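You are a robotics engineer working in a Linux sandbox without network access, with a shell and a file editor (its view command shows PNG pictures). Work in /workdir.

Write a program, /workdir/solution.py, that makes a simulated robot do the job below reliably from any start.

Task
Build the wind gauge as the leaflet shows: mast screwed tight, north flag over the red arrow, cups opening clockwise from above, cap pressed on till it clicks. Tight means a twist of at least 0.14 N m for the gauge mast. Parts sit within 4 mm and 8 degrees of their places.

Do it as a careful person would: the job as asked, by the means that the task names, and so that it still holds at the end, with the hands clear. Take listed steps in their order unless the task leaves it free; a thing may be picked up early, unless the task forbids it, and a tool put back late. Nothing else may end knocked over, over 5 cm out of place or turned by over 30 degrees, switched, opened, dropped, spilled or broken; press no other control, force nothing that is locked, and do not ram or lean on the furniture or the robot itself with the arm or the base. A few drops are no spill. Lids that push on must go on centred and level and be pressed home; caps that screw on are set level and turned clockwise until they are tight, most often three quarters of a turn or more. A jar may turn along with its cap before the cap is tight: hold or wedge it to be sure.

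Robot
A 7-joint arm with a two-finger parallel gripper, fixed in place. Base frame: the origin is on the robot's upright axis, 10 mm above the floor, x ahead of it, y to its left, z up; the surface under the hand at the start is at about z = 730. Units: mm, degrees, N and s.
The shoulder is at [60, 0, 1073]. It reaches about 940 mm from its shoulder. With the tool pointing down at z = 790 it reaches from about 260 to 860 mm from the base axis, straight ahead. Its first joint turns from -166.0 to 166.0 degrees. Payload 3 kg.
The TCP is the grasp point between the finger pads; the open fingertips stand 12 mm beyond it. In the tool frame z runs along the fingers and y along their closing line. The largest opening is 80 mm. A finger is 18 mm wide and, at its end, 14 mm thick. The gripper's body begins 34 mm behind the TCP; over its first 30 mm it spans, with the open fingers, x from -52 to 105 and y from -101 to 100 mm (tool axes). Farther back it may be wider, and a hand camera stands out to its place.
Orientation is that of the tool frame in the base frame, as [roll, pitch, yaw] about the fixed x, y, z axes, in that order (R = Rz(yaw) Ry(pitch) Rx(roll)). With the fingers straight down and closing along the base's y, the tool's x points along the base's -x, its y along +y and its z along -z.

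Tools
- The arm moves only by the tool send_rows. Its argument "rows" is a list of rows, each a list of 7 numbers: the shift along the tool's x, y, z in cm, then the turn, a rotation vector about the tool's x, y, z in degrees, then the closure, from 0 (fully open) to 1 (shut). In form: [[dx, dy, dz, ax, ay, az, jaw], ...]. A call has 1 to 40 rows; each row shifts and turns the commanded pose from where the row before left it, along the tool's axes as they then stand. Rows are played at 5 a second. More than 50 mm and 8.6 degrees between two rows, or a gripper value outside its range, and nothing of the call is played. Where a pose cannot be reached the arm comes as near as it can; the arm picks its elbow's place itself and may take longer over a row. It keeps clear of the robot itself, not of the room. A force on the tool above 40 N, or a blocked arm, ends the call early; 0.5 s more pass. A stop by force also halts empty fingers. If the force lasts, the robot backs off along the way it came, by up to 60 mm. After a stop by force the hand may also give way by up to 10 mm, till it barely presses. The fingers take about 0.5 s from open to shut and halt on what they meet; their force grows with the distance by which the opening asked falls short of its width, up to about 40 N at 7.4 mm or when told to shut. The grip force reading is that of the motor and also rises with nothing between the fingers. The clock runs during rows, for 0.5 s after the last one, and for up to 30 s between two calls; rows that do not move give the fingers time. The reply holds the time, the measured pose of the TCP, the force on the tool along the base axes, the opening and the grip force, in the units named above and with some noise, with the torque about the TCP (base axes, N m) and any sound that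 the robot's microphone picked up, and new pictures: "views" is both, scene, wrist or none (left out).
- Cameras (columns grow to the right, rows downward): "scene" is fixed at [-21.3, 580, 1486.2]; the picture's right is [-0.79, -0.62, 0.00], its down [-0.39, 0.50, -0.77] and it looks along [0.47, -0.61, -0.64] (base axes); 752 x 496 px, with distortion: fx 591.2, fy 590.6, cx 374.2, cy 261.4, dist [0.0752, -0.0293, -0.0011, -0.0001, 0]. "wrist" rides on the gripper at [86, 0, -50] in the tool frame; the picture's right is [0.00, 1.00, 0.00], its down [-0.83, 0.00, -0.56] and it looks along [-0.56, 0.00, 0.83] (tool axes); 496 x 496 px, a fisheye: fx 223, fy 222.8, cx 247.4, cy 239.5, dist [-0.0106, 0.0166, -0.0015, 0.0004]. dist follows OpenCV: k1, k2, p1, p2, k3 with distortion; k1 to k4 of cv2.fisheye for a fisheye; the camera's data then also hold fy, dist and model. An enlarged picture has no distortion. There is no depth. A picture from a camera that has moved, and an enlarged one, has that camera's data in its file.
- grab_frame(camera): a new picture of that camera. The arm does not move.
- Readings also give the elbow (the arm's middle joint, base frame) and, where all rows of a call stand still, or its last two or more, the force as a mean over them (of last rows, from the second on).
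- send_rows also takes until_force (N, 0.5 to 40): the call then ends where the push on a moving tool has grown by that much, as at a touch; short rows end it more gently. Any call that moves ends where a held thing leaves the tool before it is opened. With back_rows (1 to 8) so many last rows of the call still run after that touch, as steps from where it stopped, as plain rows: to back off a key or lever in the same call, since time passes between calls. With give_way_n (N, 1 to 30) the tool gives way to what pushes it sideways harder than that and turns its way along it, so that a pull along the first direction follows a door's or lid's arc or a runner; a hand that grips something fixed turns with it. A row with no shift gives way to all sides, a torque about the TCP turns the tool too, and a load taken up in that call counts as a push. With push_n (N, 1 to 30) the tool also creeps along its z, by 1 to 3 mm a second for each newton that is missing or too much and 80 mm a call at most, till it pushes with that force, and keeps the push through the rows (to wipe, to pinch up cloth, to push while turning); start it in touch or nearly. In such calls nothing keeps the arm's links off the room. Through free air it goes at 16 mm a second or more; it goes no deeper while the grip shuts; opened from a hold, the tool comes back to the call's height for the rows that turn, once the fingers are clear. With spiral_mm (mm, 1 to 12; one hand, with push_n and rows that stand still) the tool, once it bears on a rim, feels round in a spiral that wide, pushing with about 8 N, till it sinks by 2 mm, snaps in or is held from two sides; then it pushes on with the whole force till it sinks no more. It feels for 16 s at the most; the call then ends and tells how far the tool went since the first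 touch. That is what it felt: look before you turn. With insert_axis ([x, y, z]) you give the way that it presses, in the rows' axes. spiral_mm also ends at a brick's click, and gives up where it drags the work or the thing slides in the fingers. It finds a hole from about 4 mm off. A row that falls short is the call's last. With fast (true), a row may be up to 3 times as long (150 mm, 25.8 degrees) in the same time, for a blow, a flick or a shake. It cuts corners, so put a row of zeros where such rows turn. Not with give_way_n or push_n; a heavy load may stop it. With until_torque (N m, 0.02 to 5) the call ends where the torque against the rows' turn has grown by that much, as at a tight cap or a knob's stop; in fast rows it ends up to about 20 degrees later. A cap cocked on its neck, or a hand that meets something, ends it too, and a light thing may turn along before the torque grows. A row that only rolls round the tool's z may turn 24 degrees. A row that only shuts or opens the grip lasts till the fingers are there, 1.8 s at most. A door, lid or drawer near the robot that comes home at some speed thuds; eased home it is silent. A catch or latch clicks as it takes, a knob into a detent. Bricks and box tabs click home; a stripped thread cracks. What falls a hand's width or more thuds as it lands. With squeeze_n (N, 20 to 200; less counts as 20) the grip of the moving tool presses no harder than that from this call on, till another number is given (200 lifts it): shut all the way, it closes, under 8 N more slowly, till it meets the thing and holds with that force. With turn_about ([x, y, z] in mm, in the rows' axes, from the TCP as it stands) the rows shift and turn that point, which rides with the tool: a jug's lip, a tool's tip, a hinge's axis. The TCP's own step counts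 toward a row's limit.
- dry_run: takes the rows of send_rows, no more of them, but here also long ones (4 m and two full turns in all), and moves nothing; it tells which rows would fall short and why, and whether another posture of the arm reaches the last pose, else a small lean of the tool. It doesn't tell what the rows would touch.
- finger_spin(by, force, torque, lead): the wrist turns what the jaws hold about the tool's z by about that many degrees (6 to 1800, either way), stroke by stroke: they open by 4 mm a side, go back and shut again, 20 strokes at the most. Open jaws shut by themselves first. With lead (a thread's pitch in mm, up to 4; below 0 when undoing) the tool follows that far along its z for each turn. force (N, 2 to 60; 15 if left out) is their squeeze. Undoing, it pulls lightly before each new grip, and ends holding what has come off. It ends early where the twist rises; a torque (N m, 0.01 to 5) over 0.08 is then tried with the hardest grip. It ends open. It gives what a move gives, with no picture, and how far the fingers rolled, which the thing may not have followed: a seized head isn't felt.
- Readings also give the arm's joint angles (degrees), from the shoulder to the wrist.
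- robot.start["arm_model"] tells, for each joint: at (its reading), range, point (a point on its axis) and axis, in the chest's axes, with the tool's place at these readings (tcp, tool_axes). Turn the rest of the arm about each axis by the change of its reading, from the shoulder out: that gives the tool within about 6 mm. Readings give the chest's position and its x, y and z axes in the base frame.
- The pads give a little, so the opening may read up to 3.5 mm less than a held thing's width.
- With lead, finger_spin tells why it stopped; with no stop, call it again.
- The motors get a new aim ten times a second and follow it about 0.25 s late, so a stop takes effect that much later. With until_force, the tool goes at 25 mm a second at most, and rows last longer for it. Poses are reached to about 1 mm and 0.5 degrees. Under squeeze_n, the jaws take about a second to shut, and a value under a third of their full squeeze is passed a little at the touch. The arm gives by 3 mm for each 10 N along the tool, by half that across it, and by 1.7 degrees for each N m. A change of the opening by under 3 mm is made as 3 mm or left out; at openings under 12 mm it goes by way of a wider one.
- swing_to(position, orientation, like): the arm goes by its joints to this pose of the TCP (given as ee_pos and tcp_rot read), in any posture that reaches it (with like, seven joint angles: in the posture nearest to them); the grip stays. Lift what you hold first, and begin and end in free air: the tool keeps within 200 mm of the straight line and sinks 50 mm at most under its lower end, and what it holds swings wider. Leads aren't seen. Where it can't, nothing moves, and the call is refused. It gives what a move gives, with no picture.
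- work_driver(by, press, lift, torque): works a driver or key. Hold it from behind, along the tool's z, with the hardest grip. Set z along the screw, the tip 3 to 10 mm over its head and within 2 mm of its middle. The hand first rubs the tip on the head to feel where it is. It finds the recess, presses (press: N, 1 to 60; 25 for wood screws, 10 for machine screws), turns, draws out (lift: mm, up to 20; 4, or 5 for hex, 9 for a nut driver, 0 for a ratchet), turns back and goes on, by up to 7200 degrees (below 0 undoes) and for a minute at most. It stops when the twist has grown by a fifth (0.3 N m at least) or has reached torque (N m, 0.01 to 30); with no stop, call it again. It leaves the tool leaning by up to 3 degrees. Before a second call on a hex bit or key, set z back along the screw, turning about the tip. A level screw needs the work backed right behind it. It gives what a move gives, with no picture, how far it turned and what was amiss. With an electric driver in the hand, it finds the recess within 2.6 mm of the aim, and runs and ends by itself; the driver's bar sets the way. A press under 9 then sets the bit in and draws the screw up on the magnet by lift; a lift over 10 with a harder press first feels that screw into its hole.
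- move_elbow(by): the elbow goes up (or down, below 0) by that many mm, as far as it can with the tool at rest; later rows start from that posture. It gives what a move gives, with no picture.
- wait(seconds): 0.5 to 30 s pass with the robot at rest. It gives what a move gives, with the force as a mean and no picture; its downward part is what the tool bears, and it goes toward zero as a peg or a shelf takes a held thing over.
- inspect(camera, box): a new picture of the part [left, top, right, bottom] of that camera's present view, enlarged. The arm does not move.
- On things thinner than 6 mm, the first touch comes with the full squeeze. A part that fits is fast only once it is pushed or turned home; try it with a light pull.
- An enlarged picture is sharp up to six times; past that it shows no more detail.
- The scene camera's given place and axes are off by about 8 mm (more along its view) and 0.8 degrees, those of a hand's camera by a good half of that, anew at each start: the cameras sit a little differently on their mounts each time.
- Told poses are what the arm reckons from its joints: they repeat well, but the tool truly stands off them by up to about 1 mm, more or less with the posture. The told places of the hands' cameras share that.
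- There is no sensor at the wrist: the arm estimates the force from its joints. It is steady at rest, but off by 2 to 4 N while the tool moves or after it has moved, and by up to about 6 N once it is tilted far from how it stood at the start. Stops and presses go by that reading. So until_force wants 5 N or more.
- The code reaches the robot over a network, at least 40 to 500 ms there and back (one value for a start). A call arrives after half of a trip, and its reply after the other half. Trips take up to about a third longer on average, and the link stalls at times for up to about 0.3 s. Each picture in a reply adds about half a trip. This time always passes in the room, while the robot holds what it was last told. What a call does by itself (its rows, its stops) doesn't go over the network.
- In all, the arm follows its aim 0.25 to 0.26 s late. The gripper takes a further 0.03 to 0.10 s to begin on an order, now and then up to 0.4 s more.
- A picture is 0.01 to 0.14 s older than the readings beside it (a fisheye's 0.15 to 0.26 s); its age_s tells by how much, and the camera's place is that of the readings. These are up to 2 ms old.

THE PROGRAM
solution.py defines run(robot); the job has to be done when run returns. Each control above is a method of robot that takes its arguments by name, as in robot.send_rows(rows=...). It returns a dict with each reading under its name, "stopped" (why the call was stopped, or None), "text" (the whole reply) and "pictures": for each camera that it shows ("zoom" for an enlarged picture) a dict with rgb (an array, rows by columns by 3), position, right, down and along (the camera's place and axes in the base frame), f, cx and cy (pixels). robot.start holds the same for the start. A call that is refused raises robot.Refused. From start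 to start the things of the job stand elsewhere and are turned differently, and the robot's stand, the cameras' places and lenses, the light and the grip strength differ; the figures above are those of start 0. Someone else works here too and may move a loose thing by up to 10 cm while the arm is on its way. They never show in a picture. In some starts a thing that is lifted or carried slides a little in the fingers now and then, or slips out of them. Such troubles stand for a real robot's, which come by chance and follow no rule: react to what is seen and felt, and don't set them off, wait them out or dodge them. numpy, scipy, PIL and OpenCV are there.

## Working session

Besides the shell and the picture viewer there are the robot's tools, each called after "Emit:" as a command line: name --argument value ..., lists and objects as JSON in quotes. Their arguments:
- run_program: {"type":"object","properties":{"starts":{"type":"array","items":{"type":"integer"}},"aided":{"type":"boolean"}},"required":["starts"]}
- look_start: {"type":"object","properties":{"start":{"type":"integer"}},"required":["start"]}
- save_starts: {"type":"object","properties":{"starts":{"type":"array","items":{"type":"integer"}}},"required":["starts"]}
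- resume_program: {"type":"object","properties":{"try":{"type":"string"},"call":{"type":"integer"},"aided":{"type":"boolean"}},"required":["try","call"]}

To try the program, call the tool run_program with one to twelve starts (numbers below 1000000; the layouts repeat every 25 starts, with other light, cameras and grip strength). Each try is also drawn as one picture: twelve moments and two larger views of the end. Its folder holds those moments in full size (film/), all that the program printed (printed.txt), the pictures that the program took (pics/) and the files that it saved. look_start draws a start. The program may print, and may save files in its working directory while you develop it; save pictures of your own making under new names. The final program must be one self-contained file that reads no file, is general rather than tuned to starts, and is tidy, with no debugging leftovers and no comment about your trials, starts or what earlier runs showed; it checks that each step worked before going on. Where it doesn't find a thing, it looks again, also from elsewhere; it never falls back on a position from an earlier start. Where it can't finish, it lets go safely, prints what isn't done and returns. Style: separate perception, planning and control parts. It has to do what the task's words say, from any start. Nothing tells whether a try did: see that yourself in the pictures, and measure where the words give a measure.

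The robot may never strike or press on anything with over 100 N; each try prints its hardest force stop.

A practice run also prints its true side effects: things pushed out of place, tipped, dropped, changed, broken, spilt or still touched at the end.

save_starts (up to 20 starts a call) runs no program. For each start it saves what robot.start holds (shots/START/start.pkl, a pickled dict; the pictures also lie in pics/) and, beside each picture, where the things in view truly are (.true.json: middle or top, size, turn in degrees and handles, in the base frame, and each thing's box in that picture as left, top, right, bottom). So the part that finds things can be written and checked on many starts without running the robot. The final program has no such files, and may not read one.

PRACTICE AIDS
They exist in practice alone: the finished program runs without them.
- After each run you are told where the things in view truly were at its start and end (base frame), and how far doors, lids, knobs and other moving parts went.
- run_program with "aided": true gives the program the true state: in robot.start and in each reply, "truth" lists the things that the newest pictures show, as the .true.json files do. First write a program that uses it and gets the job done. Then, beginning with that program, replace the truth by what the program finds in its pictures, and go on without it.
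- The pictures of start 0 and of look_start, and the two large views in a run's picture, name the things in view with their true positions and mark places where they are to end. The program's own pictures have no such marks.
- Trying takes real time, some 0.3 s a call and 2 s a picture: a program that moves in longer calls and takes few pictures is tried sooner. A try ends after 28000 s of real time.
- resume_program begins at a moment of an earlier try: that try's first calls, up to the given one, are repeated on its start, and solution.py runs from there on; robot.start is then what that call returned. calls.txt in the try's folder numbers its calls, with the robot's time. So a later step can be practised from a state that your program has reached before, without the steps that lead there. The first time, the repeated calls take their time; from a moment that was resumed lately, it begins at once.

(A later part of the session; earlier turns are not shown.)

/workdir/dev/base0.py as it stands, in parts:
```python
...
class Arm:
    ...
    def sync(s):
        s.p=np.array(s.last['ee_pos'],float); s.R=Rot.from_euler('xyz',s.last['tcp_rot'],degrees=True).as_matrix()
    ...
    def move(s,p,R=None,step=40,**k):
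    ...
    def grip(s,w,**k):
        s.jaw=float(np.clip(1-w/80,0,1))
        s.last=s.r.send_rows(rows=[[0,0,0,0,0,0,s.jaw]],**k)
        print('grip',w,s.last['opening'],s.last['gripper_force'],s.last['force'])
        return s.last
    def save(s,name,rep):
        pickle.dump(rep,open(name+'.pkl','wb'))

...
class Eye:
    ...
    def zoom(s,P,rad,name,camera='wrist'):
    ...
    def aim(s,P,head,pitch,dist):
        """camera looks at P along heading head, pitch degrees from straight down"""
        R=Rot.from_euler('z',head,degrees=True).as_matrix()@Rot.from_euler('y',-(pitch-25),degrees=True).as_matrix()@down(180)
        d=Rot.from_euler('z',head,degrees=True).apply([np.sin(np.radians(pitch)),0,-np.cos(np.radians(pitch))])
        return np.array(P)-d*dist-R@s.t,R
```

View /workdir/pics/a.png

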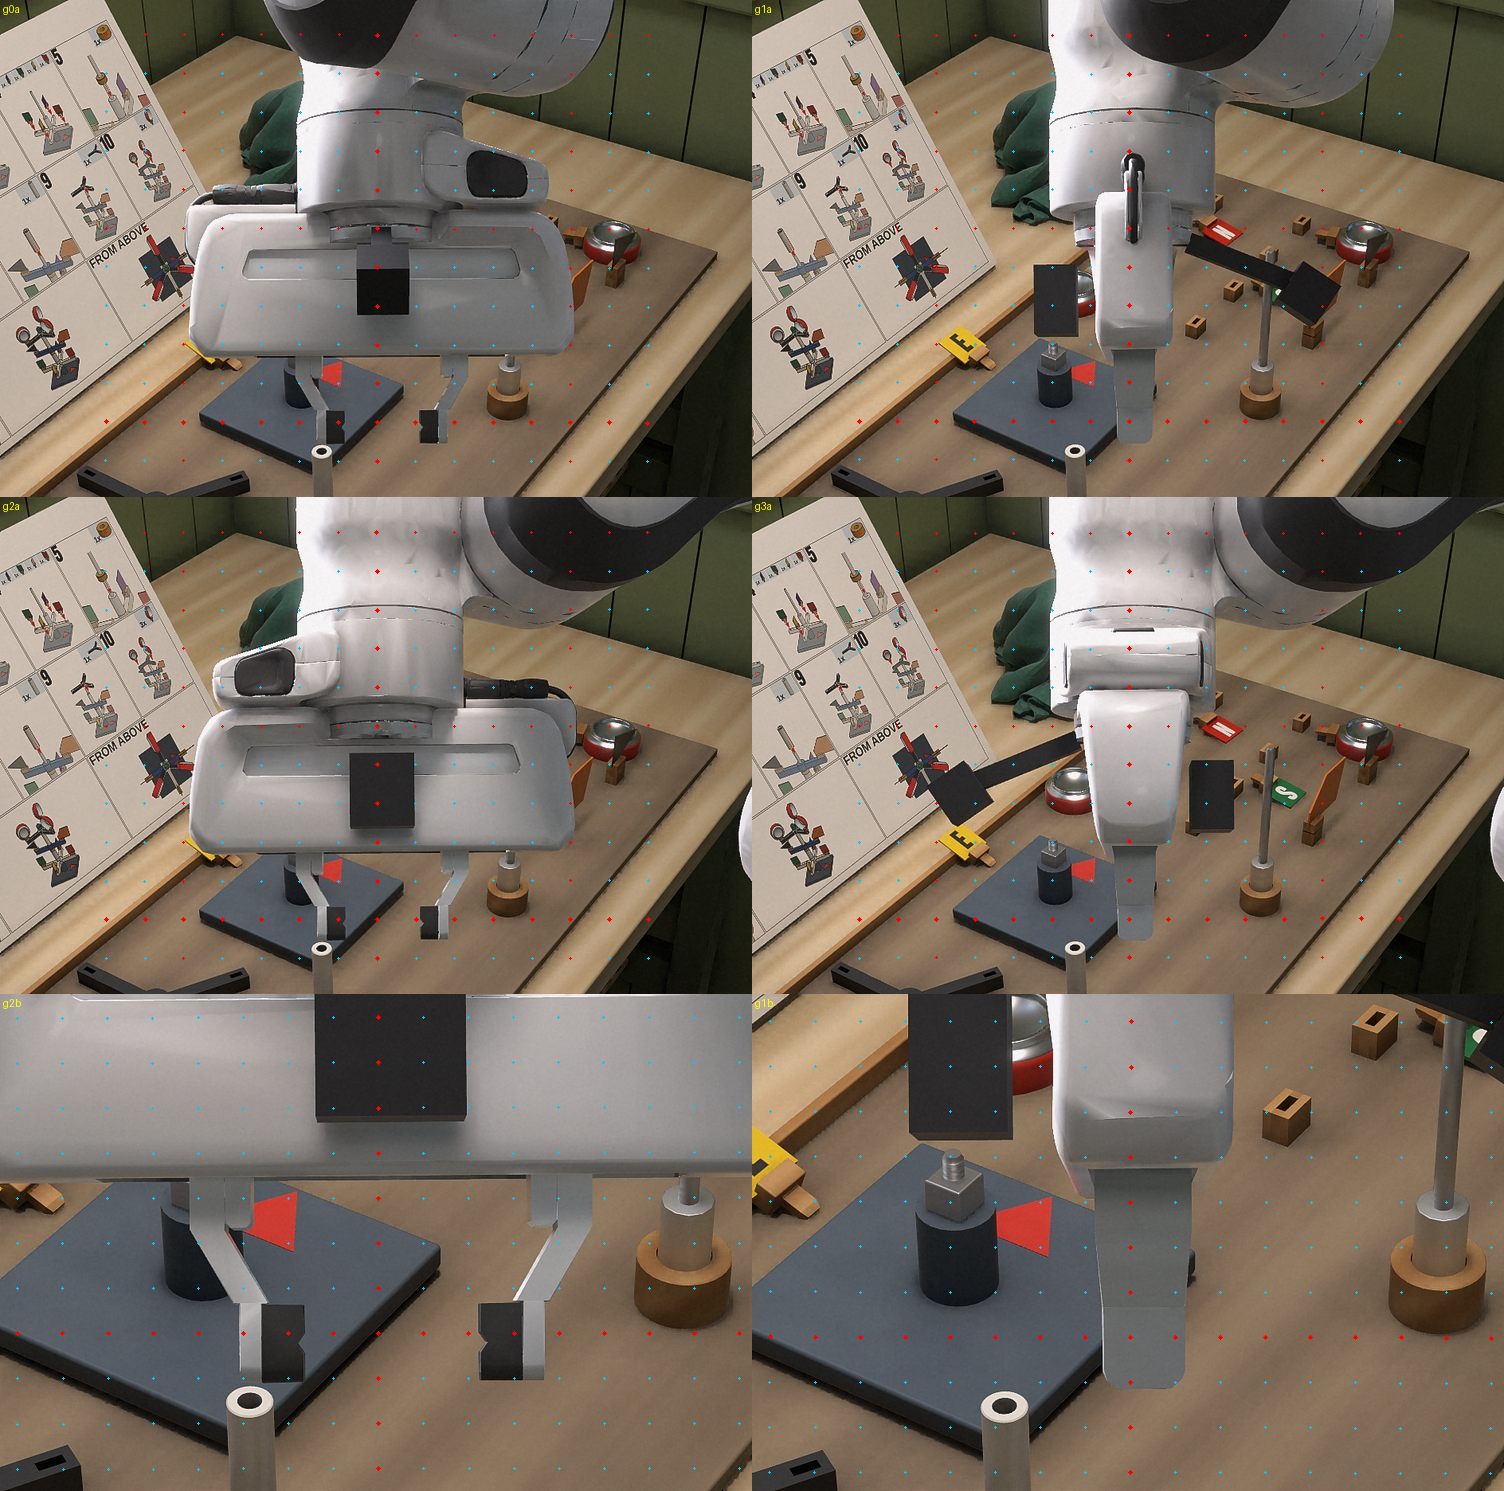

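View /workdir/pics/b.png

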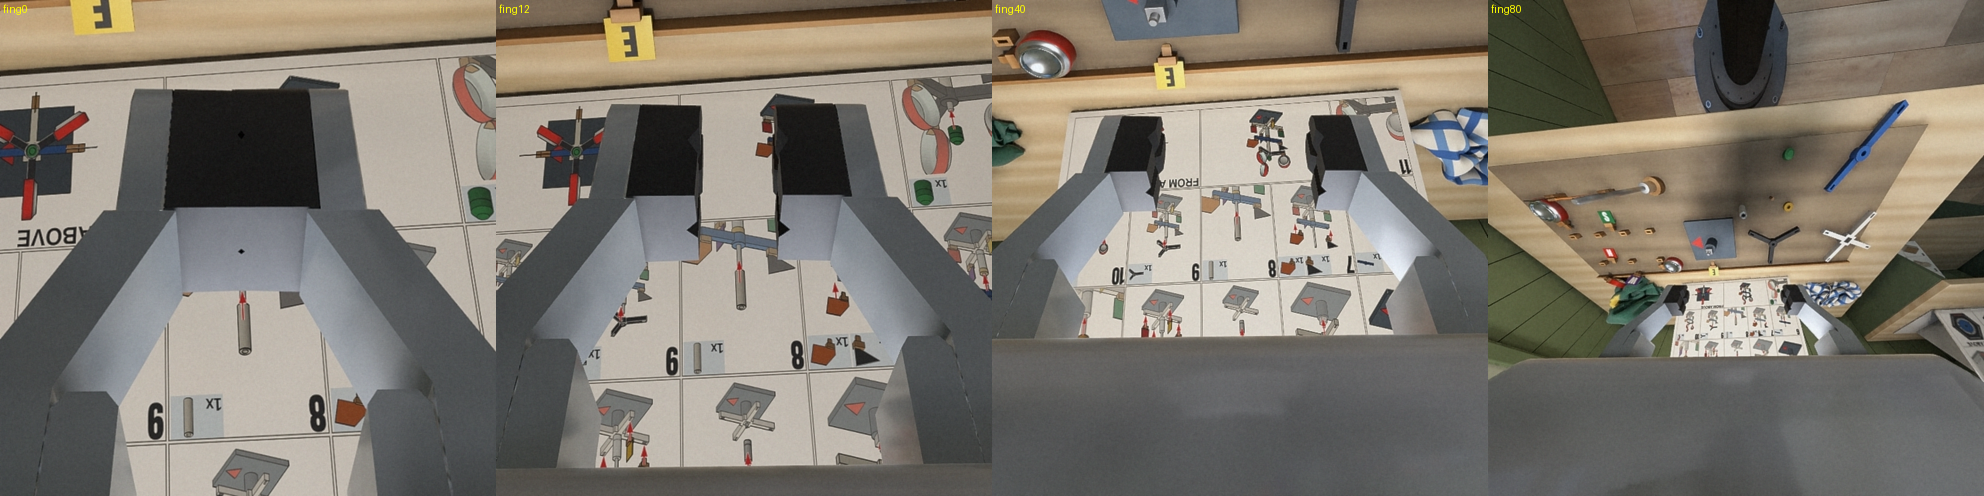

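```bash
mkdir -p /workdir/src && cd /workdir && cat > src/10_geometry.py <<'EOF'
"""Builds the wind gauge of the leaflet.

The file has five parts: geometry, the kit's shapes, perception, planning and
control; the job at the end puts them together. Poses are 4 x 4 matrices, and
lengths and angles are in mm and degrees.
"""
import itertools
from dataclasses import dataclass, field

import cv2
import numpy as np
from scipy.optimize import least_squares
from scipy.spatial import ConvexHull
from scipy.spatial.transform import Rotation

# =============================================================================
# Geometry
# =============================================================================

UP = np.array([0.0, 0.0, 1.0])


def unit(v):
    v = np.asarray(v, float)
    return v / np.maximum(np.linalg.norm(v, axis=-1, keepdims=True), 1e-12)


def pose(position=(0, 0, 0), axes=None):
    T = np.eye(4)
    T[:3, 3] = position
    if axes is not None:
        T[:3, :3] = axes
    return T


def shift(x=0.0, y=0.0, z=0.0):
    return pose((x, y, z))


def turn(axis, degrees):
    i, j = {"x": (1, 2), "y": (2, 0), "z": (0, 1)}[axis]
    c, s = np.cos(np.radians(degrees)), np.sin(np.radians(degrees))
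    T = np.eye(4)
    T[i, i], T[i, j], T[j, i], T[j, j] = c, -s, s, c
    return T


def inverse(T):
    return pose(-T[:3, :3].T @ T[:3, 3], T[:3, :3].T)


def apply(T, points):
    return np.asarray(points, float) @ T[:3, :3].T + T[:3, 3]


def from_vector(v):
    """The pose with a shift v[:3] and a rotation vector v[3:]."""
    return pose(v[:3], cv2.Rodrigues(np.radians(np.asarray(v[3:], float)))[0])


def to_vector(T):
    return np.r_[T[:3, 3], Rotation.from_matrix(T[:3, :3]).as_rotvec(degrees=True)]


def gap(A, B):
    """The distance and the angle between two poses."""
    cosine = (np.sum(A[:3, :3] * B[:3, :3]) - 1) / 2
    return np.linalg.norm(A[:3, 3] - B[:3, 3]), np.degrees(np.arccos(np.clip(cosine, -1, 1)))


def angle_between(a, b):
    return np.degrees(np.arccos(np.clip(unit(a) @ unit(b), -1, 1)))


def heading(v):
    return np.degrees(np.arctan2(v[1], v[0]))


def wrap(angle, period=360.0):
    return (angle + period / 2) % period - period / 2


class Solid:
    """A convex piece of one colour."""

    def __init__(self, corners, paint=None):
        self.corners = np.asarray(corners, float)
        self.paint = paint
        self.hull = ConvexHull(self.corners)
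        self.planes = np.unique(self.hull.equations.round(5) + 0.0, axis=0)

    def moved(self, T):
        return Solid(apply(T, self.corners), self.paint)

    def distance(self, points):
        """A lower bound of the distance to each point; below 0 inside."""
        return (self.planes[:, :3] @ points.T + self.planes[:, 3:]).max(axis=0)

    def edges(self):
        """Each edge's two ends and the normals of the two faces that meet in it."""
        hull = self.hull
        for a, neighbours in enumerate(hull.neighbors):
            for k, b in enumerate(neighbours):
                if a < b and hull.equations[a, :3] @ hull.equations[b, :3] < 0.9999:
                    ends = self.corners[np.delete(hull.simplices[a], k)]
                    yield ends[0], ends[1], hull.equations[a, :3], hull.equations[b, :3]


class Mark:
    """A flat convex patch on a face: a hole's mouth or a print."""

    def __init__(self, corners, normal, paint=None, outlined=True):
        self.corners = np.asarray(corners, float)
        self.normal = np.asarray(normal, float)
        self.paint = paint
        self.outlined = outlined

    def moved(self, T):
        return Mark(apply(T, self.corners), T[:3, :3] @ self.normal, self.paint, self.outlined)

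    def covers(self, points):
        rim = 0.2 * self.normal
        return Solid(np.r_[self.corners + rim, self.corners - rim]).distance(points) < 0

    def edges(self):
        if self.outlined:
            for a, b in zip(self.corners, np.roll(self.corners, 1, axis=0)):
                yield a, b, self.normal, self.normal


def rectangle(length, width, z, x=0.0):
    return [(x + i * length / 2, j * width / 2, z) for i, j in ((1, 1), (-1, 1), (-1, -1), (1, -1))]


def circle(radius, z, sides=32):
    angles = np.arange(sides) * 2 * np.pi / sides
    return [(radius * np.cos(a), radius * np.sin(a), z) for a in angles]


def box(xs, ys, zs, paint=None):
    return Solid(list(itertools.product(xs, ys, zs)), paint)


def lathe(profile, paint=None, sides=32):
    """A round solid about z from (radius, z) pairs."""
    return Solid([p for radius, z in profile for p in circle(radius, z, sides)], paint)


def sheet(outline, thickness, paint=None):
    """A plate in the x-z plane."""
    return Solid([(x, y, z) for x, z in outline for y in (-thickness / 2, thickness / 2)], paint)


class Shape:
    """A union of solids, with sample points along its edges and over its skin."""

    def __init__(self, solids, marks=(), spacing=None):
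        self.solids, self.marks = list(solids), list(marks)
        self.corners = np.concatenate([s.corners for s in self.solids])
        self.low, self.high = self.corners.min(axis=0), self.corners.max(axis=0)
        self.middle = (self.low + self.high) / 2
        self.radius = np.linalg.norm(self.corners - self.middle, axis=1).max()
        if spacing:
            self._sample_edges(spacing)
            self._sample_skin(spacing)

    def distance(self, points):
        return np.min([s.distance(points) for s in self.solids], axis=0)

    def hides(self, eye, points):
        """Which points this shape hides from the eye."""
        hidden = np.zeros(len(points), bool)
        rays = (points - eye).T
        for solid in self.solids:
            rate = solid.planes[:, :3] @ rays + 1e-12
            where = -(solid.planes[:, :3] @ eye + solid.planes[:, 3] + 0.05)[:, None] / rate
            enters = np.where(rate < 0, where, 0).max(axis=0)
            leaves = np.where(rate > 0, where, 1).min(axis=0)
            hidden |= enters < np.minimum(leaves, 1)
        return hidden

    def _sample_edges(self, spacing):
        samples = []
        for piece in self.solids + self.marks:
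            rows = []
            for a, b, left, right in piece.edges():
                count = max(1, round(np.linalg.norm(b - a) / spacing))
                along = unit(b - a)
                rows += [(a + (b - a) * (k + 0.5) / count, along, left, right) for k in range(count)]
            if rows:
                rows = np.array(rows)
                samples.append(rows[self._shows(piece, rows)] if piece in self.solids else rows)
        self.edge, self.edge_along, self.edge_left, self.edge_right = (
            np.ascontiguousarray(a) for a in np.concatenate(samples).transpose(1, 0, 2))
        facing = np.sum(self.edge_left * self.edge_right, axis=1)
        self.edge_sharp = (facing < 0.8) | (facing > 0.99999)

    def _shows(self, solid, rows):
        """Which edge samples are neither buried nor flush with a piece of the same colour."""
        point, _, left, right = rows.transpose(1, 0, 2)
        shows = np.ones(len(rows), bool)
        for other in self.solids:
            if other is not solid:
                a, b, c = (other.distance(point + 0.1 * unit(d)) < 0
                           for d in (left - right, right - left, left + right))
                shows &= ~(a & b & c) & ~((a ^ b) & ~c & (other.paint == solid.paint))
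        return shows

    def _sample_skin(self, spacing):
        rng = np.random.default_rng(0)
        points, normals, paints = [], [], []
        for solid in self.solids:
            facets = solid.corners[solid.hull.simplices]
            areas = np.linalg.norm(np.cross(facets[:, 1] - facets[:, 0], facets[:, 2] - facets[:, 0]), axis=1) / 2
            chosen = np.searchsorted(np.cumsum(areas), np.arange(0, areas.sum() - 1e-6, spacing ** 2))
            points.append(np.einsum("nk,nkd->nd", rng.dirichlet((1, 1, 1), len(chosen)), facets[chosen]))
            normals.append(solid.hull.equations[chosen, :3])
            paints += [solid.paint] * len(chosen)
        points, normals, paints = np.concatenate(points), np.concatenate(normals), np.array(paints, object)
        for mark in self.marks:
            paints[mark.covers(points)] = mark.paint
        outside = self.distance(points + 0.1 * normals) > 0
        self.skin, self.skin_normal, self.skin_paint = points[outside], normals[outside], paints[outside]
EOF
cat > dev/tri.py <<'EOF'
import sys,pickle;sys.path.insert(0,'/workdir/dev')
exec(open('/workdir/src/10_geometry.py').read())
D='/workdir/runs/004_start11/'
def L(n): return pickle.load(open(D+n+'.pkl','rb'))
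import glob
M=[]
for f in sorted(glob.glob(D+'*.pkl')):
    z=pickle.load(open(f,'rb'))
    Tt=pose(z['tcp'],Rotation.from_euler('xyz',z['rot'],degrees=True).as_matrix());Tc=pose(z['position'],np.c_[z['right'],z['down'],z['along']])
    M.append(to_vector(inverse(Tt)@Tc))
print(np.mean(M,0).round(2),np.std(M,0).round(2))
M=[]
for s in range(25):
    d=pickle.load(open(f'/workdir/shots/{s}/start.pkl','rb'));z=d['pictures']['wrist']
    Tt=pose(d['ee_pos'],Rotation.from_euler('xyz',d['tcp_rot'],degrees=True).as_matrix());Tc=pose(z['position'],np.c_[z['right'],z['down'],z['along']])
    M.append(to_vector(inverse(Tt)@Tc)); 
    if s<8: print(z['f'],z['cx'],z['cy'],z['model'],z['rgb'].shape,d['pictures']['scene']['f'],d['pictures']['scene']['model'],d['pictures']['scene']['position'],d['chest position'])
print(np.mean(M,0).round(2),np.std(M,0).round(2))
# hand picked corners
obs={'p1':{'base0':(71,167),'base1':(38,154),'base2':(191,100)},
'p2':{'base0':(380,169),'base1':(405,156)},
'p3':{'base0':(370,465),'base1':(360,356),'base2':(361,389)},
'p4':{'base0':(83,463),'base1':(100,355),'base2':(114,330)},
'tip':{'base0':(82,321),'base1':(80,274),'base2':(226,312),'boss2':(203,314)},
'a1':{'base0':(155,275),'base1':(151,243),'boss1':(12,129)},
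'a2':{'base0':(157,367),'base1':(160,303),'base2':(246,361),'boss1':(37,287),'boss2':(247,442)},
's1':{'boss0':(118,363),'boss1':(139,419)},
's2':{'boss0':(236,364),'boss1':(240,420),'boss2':(346,408)},
's3':{'boss0':(235,480),'boss1':(239,473),'boss2':(437,429)},
's4':{'boss0':(120,479),'boss1':(145,473)},
'sb2':{'boss1':(239,352),'boss2':(346,345)},
'stud':{'base0':(217,334),'base1':(222,397),'boss0':(171,431)},
'h1':{'hold0':(258,144),'hold1':(260,243),'hold2':(174,298)},
'h2':{'hold0':(395,146),'hold1':(383,244),'hold2':(212,217)},
'h3':{'hold0':(394,238),'hold1':(380,296),'hold2':(289,236)},
'h4':{'hold0':(258,236),'hold1':(260,295),'hold2':(249,317)},
'hb2':{'hold1':(381,173),'hold2':(213,152)},
'k1':{'hold0':(287,174),'hold1':(286,260),'hold2':(206,288)},
'k3':{'hold0':(366,208),'hold1':(356,280),'hold2':(255,248)},
'n1':{'north0':(184,257),'north1':(186,274),'north2':(246,341)},
'n2':{'north0':(376,203),'north1':(379,237),'north2':(255,193)},
'n3':{'north0':(424,387),'north1':(419,329),'north2':(457,185)},
'n4':{'north0':(239,441),'north1':(244,361),'north2':(430,325)},
'nb1':{'north0':(222,262),'north1':(225,300),'north2':(265,338)},
'nb2':{'north0':(343,226),'north1':(345,278),'north2':(270,250)},
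'nb3':{'north0':(328,167),'north1':(329,245),'north2':(205,252)},
'nt1':{'north0':(295,174),'north1':(296,231),'north2':(200,259)},
'nt2':{'north0':(279,111),'north1':(267,183),'north2':(136,262)},
'nt3':{'north0':(267,94),'north1':(268,174),'north2':(121,262)},
'e1':{'east0':(179,283),'east1':(183,239),'east2':(241,314)},
'e3':{'east0':(418,281),'east1':(386,400),'east2':(316,329)},
'e4':{'east0':(199,309),'east1':(178,399),'east2':(239,458)},
't1':{'tail1':(165,218),'tail2':(240,296)},
't2':{'tail1':(92,380),'tail2':(217,478)},
't3':{'tail1':(299,391),'tail2':(285,373)},
't4':{'tail1':(441,283),'tail2':(340,164)},
't5':{'tail1':(441,232),'tail2':(339,111)},
'th':{'tail1':(427,132),'tail2':(308,37)},
'tb':{'tail1':(433,217),'tail2':(309,113)},
}
V={n:L(n) for o in obs.values() for n in o}
def rays(x,o):
    for n,uv in o.items():
        z=V[n];T=pose(z['position'],np.c_[z['right'],z['down'],z['along']])@from_vector(x)
        yield T[:3,3],unit(T[:3,:3]@[(uv[0]-z['cx'])/z['f'],(uv[1]-z['cy'])/z['f'],1])
def tri(x,o):
    r=list(rays(x,o));A=[np.eye(3)-np.outer(d,d) for _,d in r]
    p=np.linalg.solve(sum(A),sum(a@c for a,(c,_) in zip(A,r)))
    return p,np.concatenate([a@(p-c) for a,(c,_) in zip(A,r)])
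s=least_squares(lambda x:np.concatenate([tri(x,o)[1] for o in obs.values()]+[x[:3]*.05,x[3:]*.5]),np.zeros(6),loss='soft_l1',f_scale=.3)
print(s.x.round(2))
P={k:tri(s.x,o) for k,o in obs.items()}
c=np.mean([P[k][0] for k in('p1','p2','p3','p4')],0);B=pose(c)@turn('z',heading(P['p1'][0]-P['p2'][0]+P['p4'][0]-P['p3'][0]))
print(c,heading(B[:,0]))
for k,(p,r) in P.items(): print(k,apply(inverse(B),p).round(1),np.abs(r).max().round(2))
EOF
python3 dev/tri.py
```

```text
[ 86.66  -0.55 -50.43 -26.84 -26.67  87.13] [0.37 0.48 0.34 0.09 0.13 0.15]
223.0 247.4 239.5 fisheye (496, 496, 3) 591.2 radial [ -21.3  580.  1486.2] [-0.0, 0.0, 1072.9]
223.0 247.4 239.5 fisheye (496, 496, 3) 466.3 radial [ 386.8 -252.6 1710. ] [-0.2, 0.0, 1073.1]
223.0 247.4 239.5 fisheye (496, 496, 3) 610.1 radial [ 146.4  214.5 1822.7] [-0.1, -0.1, 1073.0]
223.0 247.4 239.5 fisheye (496, 496, 3) 509.9 radial [-213.7  940.3 1539.7] [0.1, 0.0, 1073.0]
223.0 247.4 239.5 fisheye (496, 496, 3) 523.4 radial [  93.6  638.1 1631. ] [0.0, 0.1, 1073.0]
223.0 247.4 239.5 fisheye (496, 496, 3) 566.9 radial [-275.9  372.4 1646.8] [0.2, 0.1, 1073.1]
223.0 247.4 239.5 fisheye (496, 496, 3) 565.9 radial [ 401.9 -304.1 1611.6] [0.0, -0.2, 1073.1]
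223.0 247.4 239.5 fisheye (496, 496, 3) 560.6 radial [-219.2  435.3 1573.9] [-0.3, -0.1, 1073.2]
[ 86.67  -0.51 -50.46 -26.79 -26.79  87.08] [0.12 0.21 0.14 0.06 0.07 0.06]
[ -0.88 -29.98 208.36   4.76  -0.42   3.06]
[453.84499653 379.60950439 776.77534397] -56.33570830949374
p1 [ 14.2  -3.6 -21.7] 12.89
p2 [-14.4  -9.6  -7.1] 2.62
p3 [-10.4   9.6  16.9] 6.43
p4 [10.5  3.6 11.9] 11.79
tip [15.7  9.2 -4.7] 3.77
a1 [9.3 4.8 0.8] 3.17
a2 [8.2 8.4 9.7] 4.83
s1 [ 2.8  6.4 23.5] 0.94
s2 [-0.9  6.  23.9] 0.33
s3 [-1.7  9.4 24.5] 1.24
s4 [ 2.2  8.9 24.9] 0.92
sb2 [-0.8  6.8 19. ] 0.21
stud [ 0.7  7.5 17.8] 0.93
h1 [183.5  24.2 -20.4] 0.45
h2 [178.4  23.4 -20.4] 0.98
h3 [177.8  26.7 -20.1] 1.23
h4 [182.8  27.4 -20. ] 0.55
hb2 [177.4  23.  -24.5] 0.55
k1 [182.2  25.1 -20.3] 0.57
k3 [179.1  25.8 -20.1] 0.94
n1 [447.8 -48.2 -21.4] 0.76
n2 [439.8 -51.8 -21.9] 0.58
n3 [435.8 -44.3 -22.8] 1.47
n4 [443.7 -40.7 -22.4] 1.15
nb1 [446.1 -48.1 -19.9] 0.63
nb2 [441.1 -50.4 -20.1] 0.42
nb3 [442.4 -52.8 -19.9] 0.72
nt1 [443.7 -52.4 -21. ] 0.66
nt2 [445.3 -54.9 -21.4] 1.26
nt3 [445.6 -55.5 -21.4] 1.11
e1 [-46.5 149.1 -25.5] 23.58
e3 [-55.9 147.8 -15.7] 23.79
e4 [-45.7 148.9 -13.5] 23.32
t1 [272.9 -64.4  -0.9] 0.03
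t2 [277.2 -64.   12.9] 0.32
t3 [265.  -66.3  14.8] 0.1
t4 [255.7 -67.9   6.5] 0.14
t5 [255.2 -67.9   1.9] 0.2
th [255.7 -69.3  -6.1] 0.37
tb [256.1 -69.4   2.1] 0.12
```

```bash
cd /workdir && python3 - <<'EOF'
s=open('dev/tri.py').read()
s=s.replace("'base1':(38,154),'base2':(191,100)","'base1':(38,154),'base2':(114,330)").replace("'base1':(405,156)}","'base1':(405,156),'base2':(191,100)}").replace(",'base2':(361,389)","").replace("'base1':(100,355),'base2':(114,330)","'base1':(100,355),'base2':(361,389)")
s=s.replace("'base2':(226,312),'boss2':(203,314)","'base2':(246,361),'boss2':(247,442)").replace("'base1':(160,303),'base2':(246,361),'boss1':(37,287),'boss2':(247,442)","'base1':(160,303),'boss1':(37,287)").replace("'boss1':(12,129)","'boss1':(12,129),'boss2':(203,314)")
import re
s=re.sub(r"'east0':\(\d+,\d+\),","",s).replace("'east1':(183,239),'east2':(241,314)","'east1':(183,239),'east2':(241,314)")
s=s.replace("a@(p-c) for","a@(p-c)*250/np.linalg.norm(p-c) for").replace("if s<8: print","if 0: print")
open('dev/tri.py','w').write(s)
EOF
python3 dev/tri.py
```

```text
[ 86.66  -0.55 -50.43 -26.84 -26.67  87.13] [0.37 0.48 0.34 0.09 0.13 0.15]
[ 86.67  -0.51 -50.46 -26.79 -26.79  87.08] [0.12 0.21 0.14 0.06 0.07 0.06]
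[-4.27 -2.27 -0.69 -0.17 -0.1  -0.39]
[481.39914256 387.87952328 766.09741094] -43.97378569868041
p1 [ 66.6 -66.3  -0.5] 0.3
p2 [-66.3 -66.6  -0.2] 0.41
p3 [-67.1  66.6   0.2] 0.03
p4 [66.8 66.3  0.5] 0.24
tip [64.2  0.1  1.4] 0.34
a1 [ 31.2 -20.8   1.5] 0.22
a2 [31.2 20.4  1.6] 0.12
s1 [ 8.4 -9.  52. ] 0.04
s2 [-7.8 -8.9 52. ] 0.02
s3 [-7.6  7.  51.6] 0.1
s4 [ 8.2  7.  51.9] 0.05
sb2 [-7.4 -8.5 38.2] 0.01
stud [ 0.5 -1.2 63.5] 0.27
h1 [174.2 -53.2   1.8] 0.17
h2 [155.6 -53.2   1.9] 0.21
h3 [155.4 -40.9   1.9] 0.19
h4 [174.1 -40.9   1.9] 0.2
hb2 [155.7 -53.3 -12.3] 0.07
k1 [170.2 -49.3   1.8] 0.15
k3 [159.4 -44.9   2. ] 0.22
n1 [ 426.3 -167.8   -5.7] 0.33
n2 [ 394.5 -177.3   -6.4] 0.33
n3 [ 385.4 -146.3  -11.3] 0.12
n4 [ 417.  -136.6  -11.3] 0.34
nb1 [ 419.8 -166.9   -1. ] 0.53
nb2 [ 400.1 -173.1   -0.9] 0.36
nb3 [ 4.030e+02 -1.827e+02  3.000e-01] 0.19
nt1 [ 408.2 -181.8   -3.3] 0.23
nt2 [ 412.  -191.8   -3.6] 0.78
nt3 [ 412.9 -194.2   -3.3] 0.35
e1 [-31.8 130.4  -0.9] 0.27
e3 [-64.7 130.8  31.3] 0.02
e4 [-31.8 130.4  31.4] 0.12
t1 [ 256.1 -147.8    7.1] 0.09
t2 [ 268.8 -147.9   49.3] 0.07
t3 [ 228. -148.   52.] 0.22
t4 [ 198.4 -148.1   24.7] 0.09
t5 [ 197.5 -148.2   10.9] 0.02
th [ 199.8 -153.4  -12.6] 0.1
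tb [ 199.8 -153.5   11.3] 0.09
```

```bash
cd /workdir && cat > src/30_views.py <<'EOF'


# =============================================================================
# Perception: views and the fitting of shapes to their edges
# =============================================================================

def camera_pose(picture):
    return pose(picture["position"], np.c_[picture["right"], picture["down"], picture["along"]])


def lens_pixels(lens, points):
    """Where points in the camera's frame fall in its whole, distorted picture."""
    x, y, z = np.atleast_2d(points).T
    k = np.r_[lens.get("dist", ()), np.zeros(5)]
    if lens.get("model") == "fisheye":
        r = np.maximum(np.hypot(x, y), 1e-9)
        a = np.arctan2(r, z)
        scale = a * (1 + k[0] * a ** 2 + k[1] * a ** 4 + k[2] * a ** 6 + k[3] * a ** 8) / r
    else:
        z = np.maximum(z, 1.0)
        r2 = np.minimum((x * x + y * y) / z ** 2, 1.0)
        scale = (1 + k[0] * r2 + k[1] * r2 ** 2 + k[4] * r2 ** 3) / z
    return np.c_[x * scale * lens["f"] + lens["cx"], y * scale * lens.get("fy", lens["f"]) + lens["cy"]]


class View:
    """An enlarged picture, which has no distortion, and the pose of its camera."""

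    def __init__(self, picture, camera):
        self.rgb = picture["rgb"]
        self.f = picture["f"]
        self.centre = np.array([picture["cx"], picture["cy"]])
        self.size = np.array(self.rgb.shape[1::-1])
        self.told = camera_pose(picture)
        self.camera = camera
        self.blockers = []
        self.tone = cv2.GaussianBlur(np.sqrt(self.rgb.astype(np.float32) + 12) * 16, (0, 0), 0.9)

    @property
    def eye(self):
        return self.camera[:3, 3]

    def local(self, points):
        return (points - self.eye) @ self.camera[:3, :3]

    def project(self, points):
        local = self.local(np.asarray(points, float))
        return local[..., :2] / np.maximum(local[..., 2:], 1.0) * self.f + self.centre

    def rays(self, pixels):
        flat = (np.asarray(pixels, float) - self.centre) / self.f
        return unit(np.concatenate([flat, np.ones_like(flat[..., :1])], axis=-1) @ self.camera[:3, :3].T)

    def on_level(self, pixels, z):
        rays = self.rays(pixels)
        return self.eye + rays * (z - self.eye[2]) / np.minimum(rays[..., 2:], -1e-3)

    def contains(self, pixels, border=2):
        return np.all((pixels >= border) & (pixels < self.size - 1 - border), axis=-1)

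    def pixels_per_mm(self, point):
        return self.f / max(self.local(point)[2], 1.0)

    def hidden(self, points):
        hidden = np.zeros(len(points), bool)
        for shape, T in self.blockers:
            back = inverse(T)
            hidden |= shape.hides(apply(back, self.eye), apply(back, points))
        return hidden


def sample(image, pixels):
    """The image's values between its pixels, for an n x m x 2 array of places."""
    return cv2.remap(image, pixels.astype(np.float32), None, cv2.INTER_LINEAR, borderMode=cv2.BORDER_REPLICATE)


def visible_edges(shape, T, view):
    """The indices of the shape's edge samples that the view shows."""
    eye = apply(inverse(T), view.eye)
    sight = eye - shape.edge
    left = np.einsum("nd,nd->n", sight, shape.edge_left) > 0
    right = np.einsum("nd,nd->n", sight, shape.edge_right) > 0
    index = np.flatnonzero((left ^ right) | (left & shape.edge_sharp))
    index = index[view.contains(view.project(apply(T, shape.edge[index])))]
    index = index[~shape.hides(eye, shape.edge[index])]
    return index[~view.hidden(apply(T, shape.edge[index]))]


def visible_skin(shape, T, view):
    """The indices of the shape's skin samples that the view shows."""
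    eye = apply(inverse(T), view.eye)
    index = np.flatnonzero(np.einsum("nd,nd->n", unit(eye - shape.skin), shape.skin_normal) > 0.25)
    index = index[view.contains(view.project(apply(T, shape.skin[index])))]
    index = index[~shape.hides(eye, shape.skin[index])]
    return index[~view.hidden(apply(T, shape.skin[index]))]


def edge_pixels(shape, T, view, index):
    """The pixels of these edge samples and the unit normals of their edges in the picture."""
    points = apply(T, shape.edge[index])
    pixels = view.project(points)
    along = unit(view.project(points + 0.1 * shape.edge_along[index] @ T[:3, :3].T) - pixels)
    return pixels, along[:, ::-1] * (1, -1)


@dataclass
class EdgeMatch:
    """Edge samples of a shape and the picture's edges found next to them."""
    view: View
    index: np.ndarray
    points: np.ndarray
    normals: np.ndarray
    targets: np.ndarray
    weights: np.ndarray
    scale: float

    def misses(self, T):
        """How far each sample lies from its edge, in pixels."""
        return np.sum(self.view.project(apply(T, self.points)) * self.normals, axis=1) - self.targets


def match_edges(shape, T, view, reach, index=None):
    """Looks up to reach mm to both sides of each visible edge for a step in colour."""
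    index = visible_edges(shape, T, view) if index is None else index
    scale = view.pixels_per_mm(apply(T, shape.middle))
    if len(index) == 0:
        return EdgeMatch(view, index, np.zeros((0, 3)), np.zeros((0, 2)), np.zeros(0), np.zeros(0), scale)
    pixels, normals = edge_pixels(shape, T, view, index)
    span = int(np.clip(np.ceil(reach * scale), 2, 40))
    steps = np.arange(-span - 2, span + 3)
    line = pixels[:, None] + steps[:, None] * normals[:, None]
    side = 1.5 * (normals[:, ::-1] * (1, -1))[:, None]
    before, middle, after = (sample(view.tone, line + k * side) for k in (-1, 0, 1))
    profile = (before + middle + after) / 3
    across = np.linalg.norm(profile[:, 2:] - profile[:, :-2], axis=2) / 2
    lengthwise = np.linalg.norm(after - before, axis=2)[:, 2:-2] / 3
    low, peak, high = across[:, :-2], across[:, 1:-1], across[:, 2:]
    strength = np.where((peak >= low) & (peak > high), np.maximum(peak - lengthwise - 1.0, 0), 0)
    merit = strength / (strength + 5.0) * np.exp(-0.7 * (steps[2:-2] / span) ** 2)
    row, best = np.arange(len(index)), merit.argmax(axis=1)
    low, peak, high, strength = (a[row, best] for a in (low, peak, high, strength))
    offsets = steps[2:-2][best] + np.clip(0.5 * (high - low) / np.maximum(2 * peak - low - high, 1e-6), -1, 1)
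    targets = np.sum(pixels * normals, axis=1) + offsets
    return EdgeMatch(view, index, shape.edge[index], normals, targets, strength / (strength + 2.0), scale)


def edge_support(shape, T, views):
    """The share of the shape's visible edges that the views show at this pose."""
    shares = []
    for view in views:
        match = match_edges(shape, T, view, 0.7)
        if len(match.index) >= 12:
            width = max(1.0, 0.35 * match.scale)
            shares.append(np.mean(np.minimum(1.5 * match.weights, 1) * np.exp(-0.5 * (match.misses(T) / width) ** 2)))
    return float(np.mean(shares)) if shares else 0.0


FREE = (30, 30, 30, 40, 40, 40)
LEVEL = (30, 30, 30, 0.01, 0.01, 40)


def fit_pose(shape, T, views, reaches=(3, 2, 1.2, 0.7), freedom=FREE, frame=None):
    """Moves the pose until the shape's edges lie on those of the views.

    freedom tells how far the pose may be off along and about the axes of frame,
    which by default are the base's axes through the shape's middle.
    """
    frame = pose(apply(T, shape.middle)) if frame is None else frame
    start = inverse(frame) @ T
    prior = np.diag(1 / np.square(freedom, dtype=float))
    change = np.zeros(6)
    for reach in reaches:
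        matches = [m for m in (match_edges(shape, T, view, reach) for view in views) if len(m.index)]
        for narrowing in (0.7, 0.45, 0.3):
            normal, gradient = prior.copy(), prior @ change
            for match in matches:
                misses = match.misses(T)
                slopes = _slopes(match, T, frame, change[:3])
                width = max(0.7, narrowing * reach * match.scale)
                weights = 0.1 * match.weights / (1 + (misses / width) ** 2) ** 2
                normal += slopes.T @ (slopes * weights[:, None])
                gradient += slopes.T @ (weights * misses)
            change -= np.linalg.solve(normal + np.eye(6) * 2e-3, gradient)
            T = frame @ from_vector(change) @ start
    return T


def _slopes(match, T, frame, pivot):
    """How each miss grows with shifts along and turns about the frame's axes."""
    view, points = match.view, apply(T, match.points)
    local = view.local(points)
    depth = local[:, 2:]
    slope = np.c_[match.normals, -np.sum(match.normals * local[:, :2] / depth, axis=1)] * view.f / depth
    slope = slope @ view.camera[:3, :3].T @ frame[:3, :3]
    return np.c_[slope, np.radians(np.cross(apply(inverse(frame), points) - pivot, slope))]
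EOF
cat > src/40_arm.py <<'EOF'


# =============================================================================
# Planning: the arm's kinematics
# =============================================================================

class Kinematics:
    """Forward and inverse kinematics of the arm, for many postures at once."""

    def __init__(self, start):
        model = start["arm_model"]
        chest = pose(start["chest position"], np.array(start["chest axes"]).T)
        self.rest = np.array(model["at"], float)
        self.low, self.high = np.array(model["range"], float).T
        self.points = apply(chest, model["point"])
        self.axes = unit(model["axis"]) @ chest[:3, :3].T
        self.tool = chest @ pose(model["tcp"], np.array(model["tool_axes"]).T)
        self.shoulder = self.points[0]
        self._cross = np.array([np.cross(np.eye(3), axis) for axis in self.axes])

    def chain(self, joints):
        """For n postures: each joint's point and axis, and the tool's pose."""
        angles = np.radians(np.atleast_2d(joints) - self.rest)[..., None, None]
        turns = np.eye(3) + np.sin(angles) * self._cross + (1 - np.cos(angles)) * (self._cross @ self._cross)
        count = len(turns)
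        R, point = np.broadcast_to(np.eye(3), (count, 3, 3)), np.tile(self.shoulder, (count, 1))
        points, axes = np.empty((count, 7, 3)), np.empty((count, 7, 3))
        links = np.diff(np.r_[self.points, self.tool[None, :3, 3]], axis=0)
        for j in range(7):
            points[:, j], axes[:, j] = point, R @ self.axes[j]
            R = R @ turns[:, j]
            point = point + R @ links[j]
        tools = np.tile(np.eye(4), (count, 1, 1))
        tools[:, :3, :3], tools[:, :3, 3] = R @ self.tool[:3, :3], point
        return points, axes, tools

    def tool_at(self, joints):
        return self.chain(joints)[2][0]

    def solve(self, targets, seeds, rounds=40):
        """Postures near the seeds that reach the targets, and which of them do."""
        joints = np.array(np.atleast_2d(seeds), float)
        targets = np.broadcast_to(targets, (len(joints), 4, 4))
        low, high = self.low + JOINT_MARGIN, self.high - JOINT_MARGIN
        low[3] = STRAIGHTEST_ELBOW
        reached = np.zeros(len(joints), bool)
        for _ in range(rounds):
            busy = np.flatnonzero(~reached)
            if len(busy) == 0:
                break
            q, goal = joints[busy], targets[busy]
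            points, axes, tools = self.chain(q)
            twist = Rotation.from_matrix(goal[:, :3, :3] @ tools[:, :3, :3].transpose(0, 2, 1)).as_rotvec()
            error = np.c_[(goal[:, :3, 3] - tools[:, :3, 3]) / 300, twist]
            size = np.linalg.norm(error, axis=1)
            reached[busy] = size < 1e-3
            J = np.concatenate([np.cross(axes, tools[:, None, :3, 3] - points) / 300, axes], axis=2)
            push = (J @ error[..., None])[..., 0]
            ease = JOINT_EASE * ~(((q <= low) & (push < 0)) | ((q >= high) & (push > 0)))
            eased = J * ease[..., None]
            damping = (2e-5 + 0.02 * size ** 2)[:, None, None] * np.eye(6)
            step = np.degrees(eased @ np.linalg.solve(J.transpose(0, 2, 1) @ eased + damping, error[..., None]))[..., 0]
            step *= np.minimum(1, 25 / np.maximum(np.abs(step).max(axis=1, keepdims=True), 1e-9))
            joints[busy] = np.clip(q + step, low, high)
        return joints, reached

    def seeds(self, target):
        """Elbow-up postures that face the target, to start the search from."""
        bearing = heading(target[:3, 3] - 200 * target[:3, 2] - self.shoulder)
        seeds = np.array([[bearing - 0.7 * swivel, 25, swivel, 100, 0, 55, 0] for swivel in (0, -35, 35)], float)
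        for seed, tool in zip(seeds, self.chain(seeds)[2]):
            swing = np.cross(tool[:3, 2], target[:3, 2])
            aligned = from_vector(np.r_[0, 0, 0, unit(swing) * angle_between(tool[:3, 2], target[:3, 2])]) @ tool
            roll = heading(aligned[:3, :3].T @ target[:3, 0])
            centre = (self.low[6] + self.high[6]) / 2
            seed[6] = centre + wrap(roll - centre)
        return seeds

    def strain(self, joints):
        """How awkward postures are: near a limit, stretched out, or with the elbow swung aside."""
        joints = np.atleast_2d(joints)
        room = np.minimum(joints - self.low, self.high - joints)
        room[:, 3] = np.minimum(room[:, 3], joints[:, 3] - STRAIGHTEST_ELBOW + 3)
        return np.sum(np.maximum(1 - room / 25, 0) ** 2, axis=1) * 3 + (joints[:, 2] / 70) ** 2 + (joints[:, 4] / 150) ** 2

    def postures(self, targets):
        """For each target the postures that reach it, the easiest first."""
        seeds = np.array([self.seeds(target) for target in targets])
        count = seeds.shape[1]
        joints, reached = self.solve(np.repeat(np.array(targets), count, axis=0), seeds.reshape(-1, 7))
        found = [q[ok] for q, ok in zip(joints.reshape(-1, count, 7), reached.reshape(-1, count))]
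        return [q[np.argsort(self.strain(q))] if len(q) else q for q in found]


JOINT_MARGIN = 4.0
STRAIGHTEST_ELBOW = 34.0
JOINT_EASE = np.array([1, 1, 0.4, 1, 1, 1, 1.5])
EOF
cat dev/base0.py src/10_geometry.py src/30_views.py src/40_arm.py > solution.py; cat >> solution.py <<'EOF'
def run(robot):
    a=Arm(robot);e=Eye(a);K=Kinematics(robot.start)
    T={}
    for t in robot.start['truth']:
        n=t['name']
        while n in T: n+='x'
        T[n]=t
    yaw=T['gauge mast']['yaw']; Rz=Rot.from_euler('z',yaw,degrees=True)
    m=np.array(T['gauge mast']['centre']);m[2]=T['gauge mast']['foot_top_z'][0]
    base=m+Rz.apply([-100,151,25])
    def swing(p,R):
        q=K.postures([pose(p,R)])[0]
        if not len(q): print('no ik');return False
        t0=time.time();s0=a.last['t']
        try: a.last=robot.swing_to(position=list(p),orientation=list(Rot.from_matrix(R).as_euler('xyz',degrees=True)),like=list(q[0]))
        except robot.Refused as ex: print(ex);return False
        a.sync();d0=to_vector(inverse(pose(p,R))@pose(a.p,a.R));t1=time.time()-t0;s1=a.last['t']-s0
        a.last=robot.wait(seconds=.5);a.sync()
        print('swing %.1f %.1f'%(t1,s1),q[0].round(),(a.last['joint angles']-q[0]).round(1),d0.round(1),to_vector(inverse(pose(p,R))@pose(a.p,a.R)).round(1),np.round(gap(K.tool_at(a.last['joint angles']),pose(a.p,a.R)),1))
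        return True
    for w in (70,40,14):
        a.grip(w); a.last=robot.wait(seconds=.5);a.sync()
        z=e.zoom(a.p,w/2+18,'fing%d'%w); z['opening']=a.last['opening']; a.save('fing%d'%w,z)
    a.grip(80)
    def shot(name,P,r,h,pt,d,roll=0):
        p,R=e.aim(P,yaw+90+h,pt,d)
        ax=unit(P-(p+R@e.t));Q=Rot.from_rotvec(ax*roll,degrees=True).as_matrix()
        p,R=P+Q@(p-P),Q@R
        up=np.array([p[0],p[1],max(p[2],m[2]+240)])
        if not swing(up,R): return
        if up[2]>p[2]: a.move(p,R);a.last=robot.wait(seconds=.5);a.sync()
        e.zoom(P,r,name)
        if name.startswith('base'): e.zoom(P+[0,0,30],30,name.replace('base','boss'))
        if up[2]>p[2]: a.move(up,R)
    for j,v in enumerate([(0,10,330,0),(0,30,200,0),(70,25,250,0),(-70,30,250,0),(0,15,260,90),(0,15,260,-90),(30,45,380,0)]):
        shot('base%d'%j,base,90,*v)
    for k,n,r in [('cross','compass cross',90),('rotor','three-armed rotor',95),('boom','vane boom',78),('bear','brass bearing',22),('cap','mast cap',22),('sleeve','spacer sleeve',35),('tail','vane tail',48),('point','vane pointer',42),('south','south flag',36),('cupa','wind cup',50),('cupb','wind cupx',50),('cupc','wind cupxx',50),('mast','gauge mast',80)]:
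        for j,v in enumerate([(0,15,230),(20,55,290),(-65,45,270)]):
            shot(k+str(j),np.array(T[n]['centre']),r,*v)
    # small corrections
    p,R=e.aim(base,yaw+90,25,280);swing(p,R);a.p,a.R=p,R
    for d in ([0,0,0],[.3,0,0],[.3,0,0],[0,.3,0],[0,-.6,0],[0,0,-.3],[0,0,-30],[0,0,30]):
        a.move(a.p+d)
        for i in range(2):
            r=robot.wait(seconds=.5);print('   ',np.round(r['ee_pos']-a.p,2),r['tcp_rot'],r['force'])
EOF
```

```text
(no output)
```

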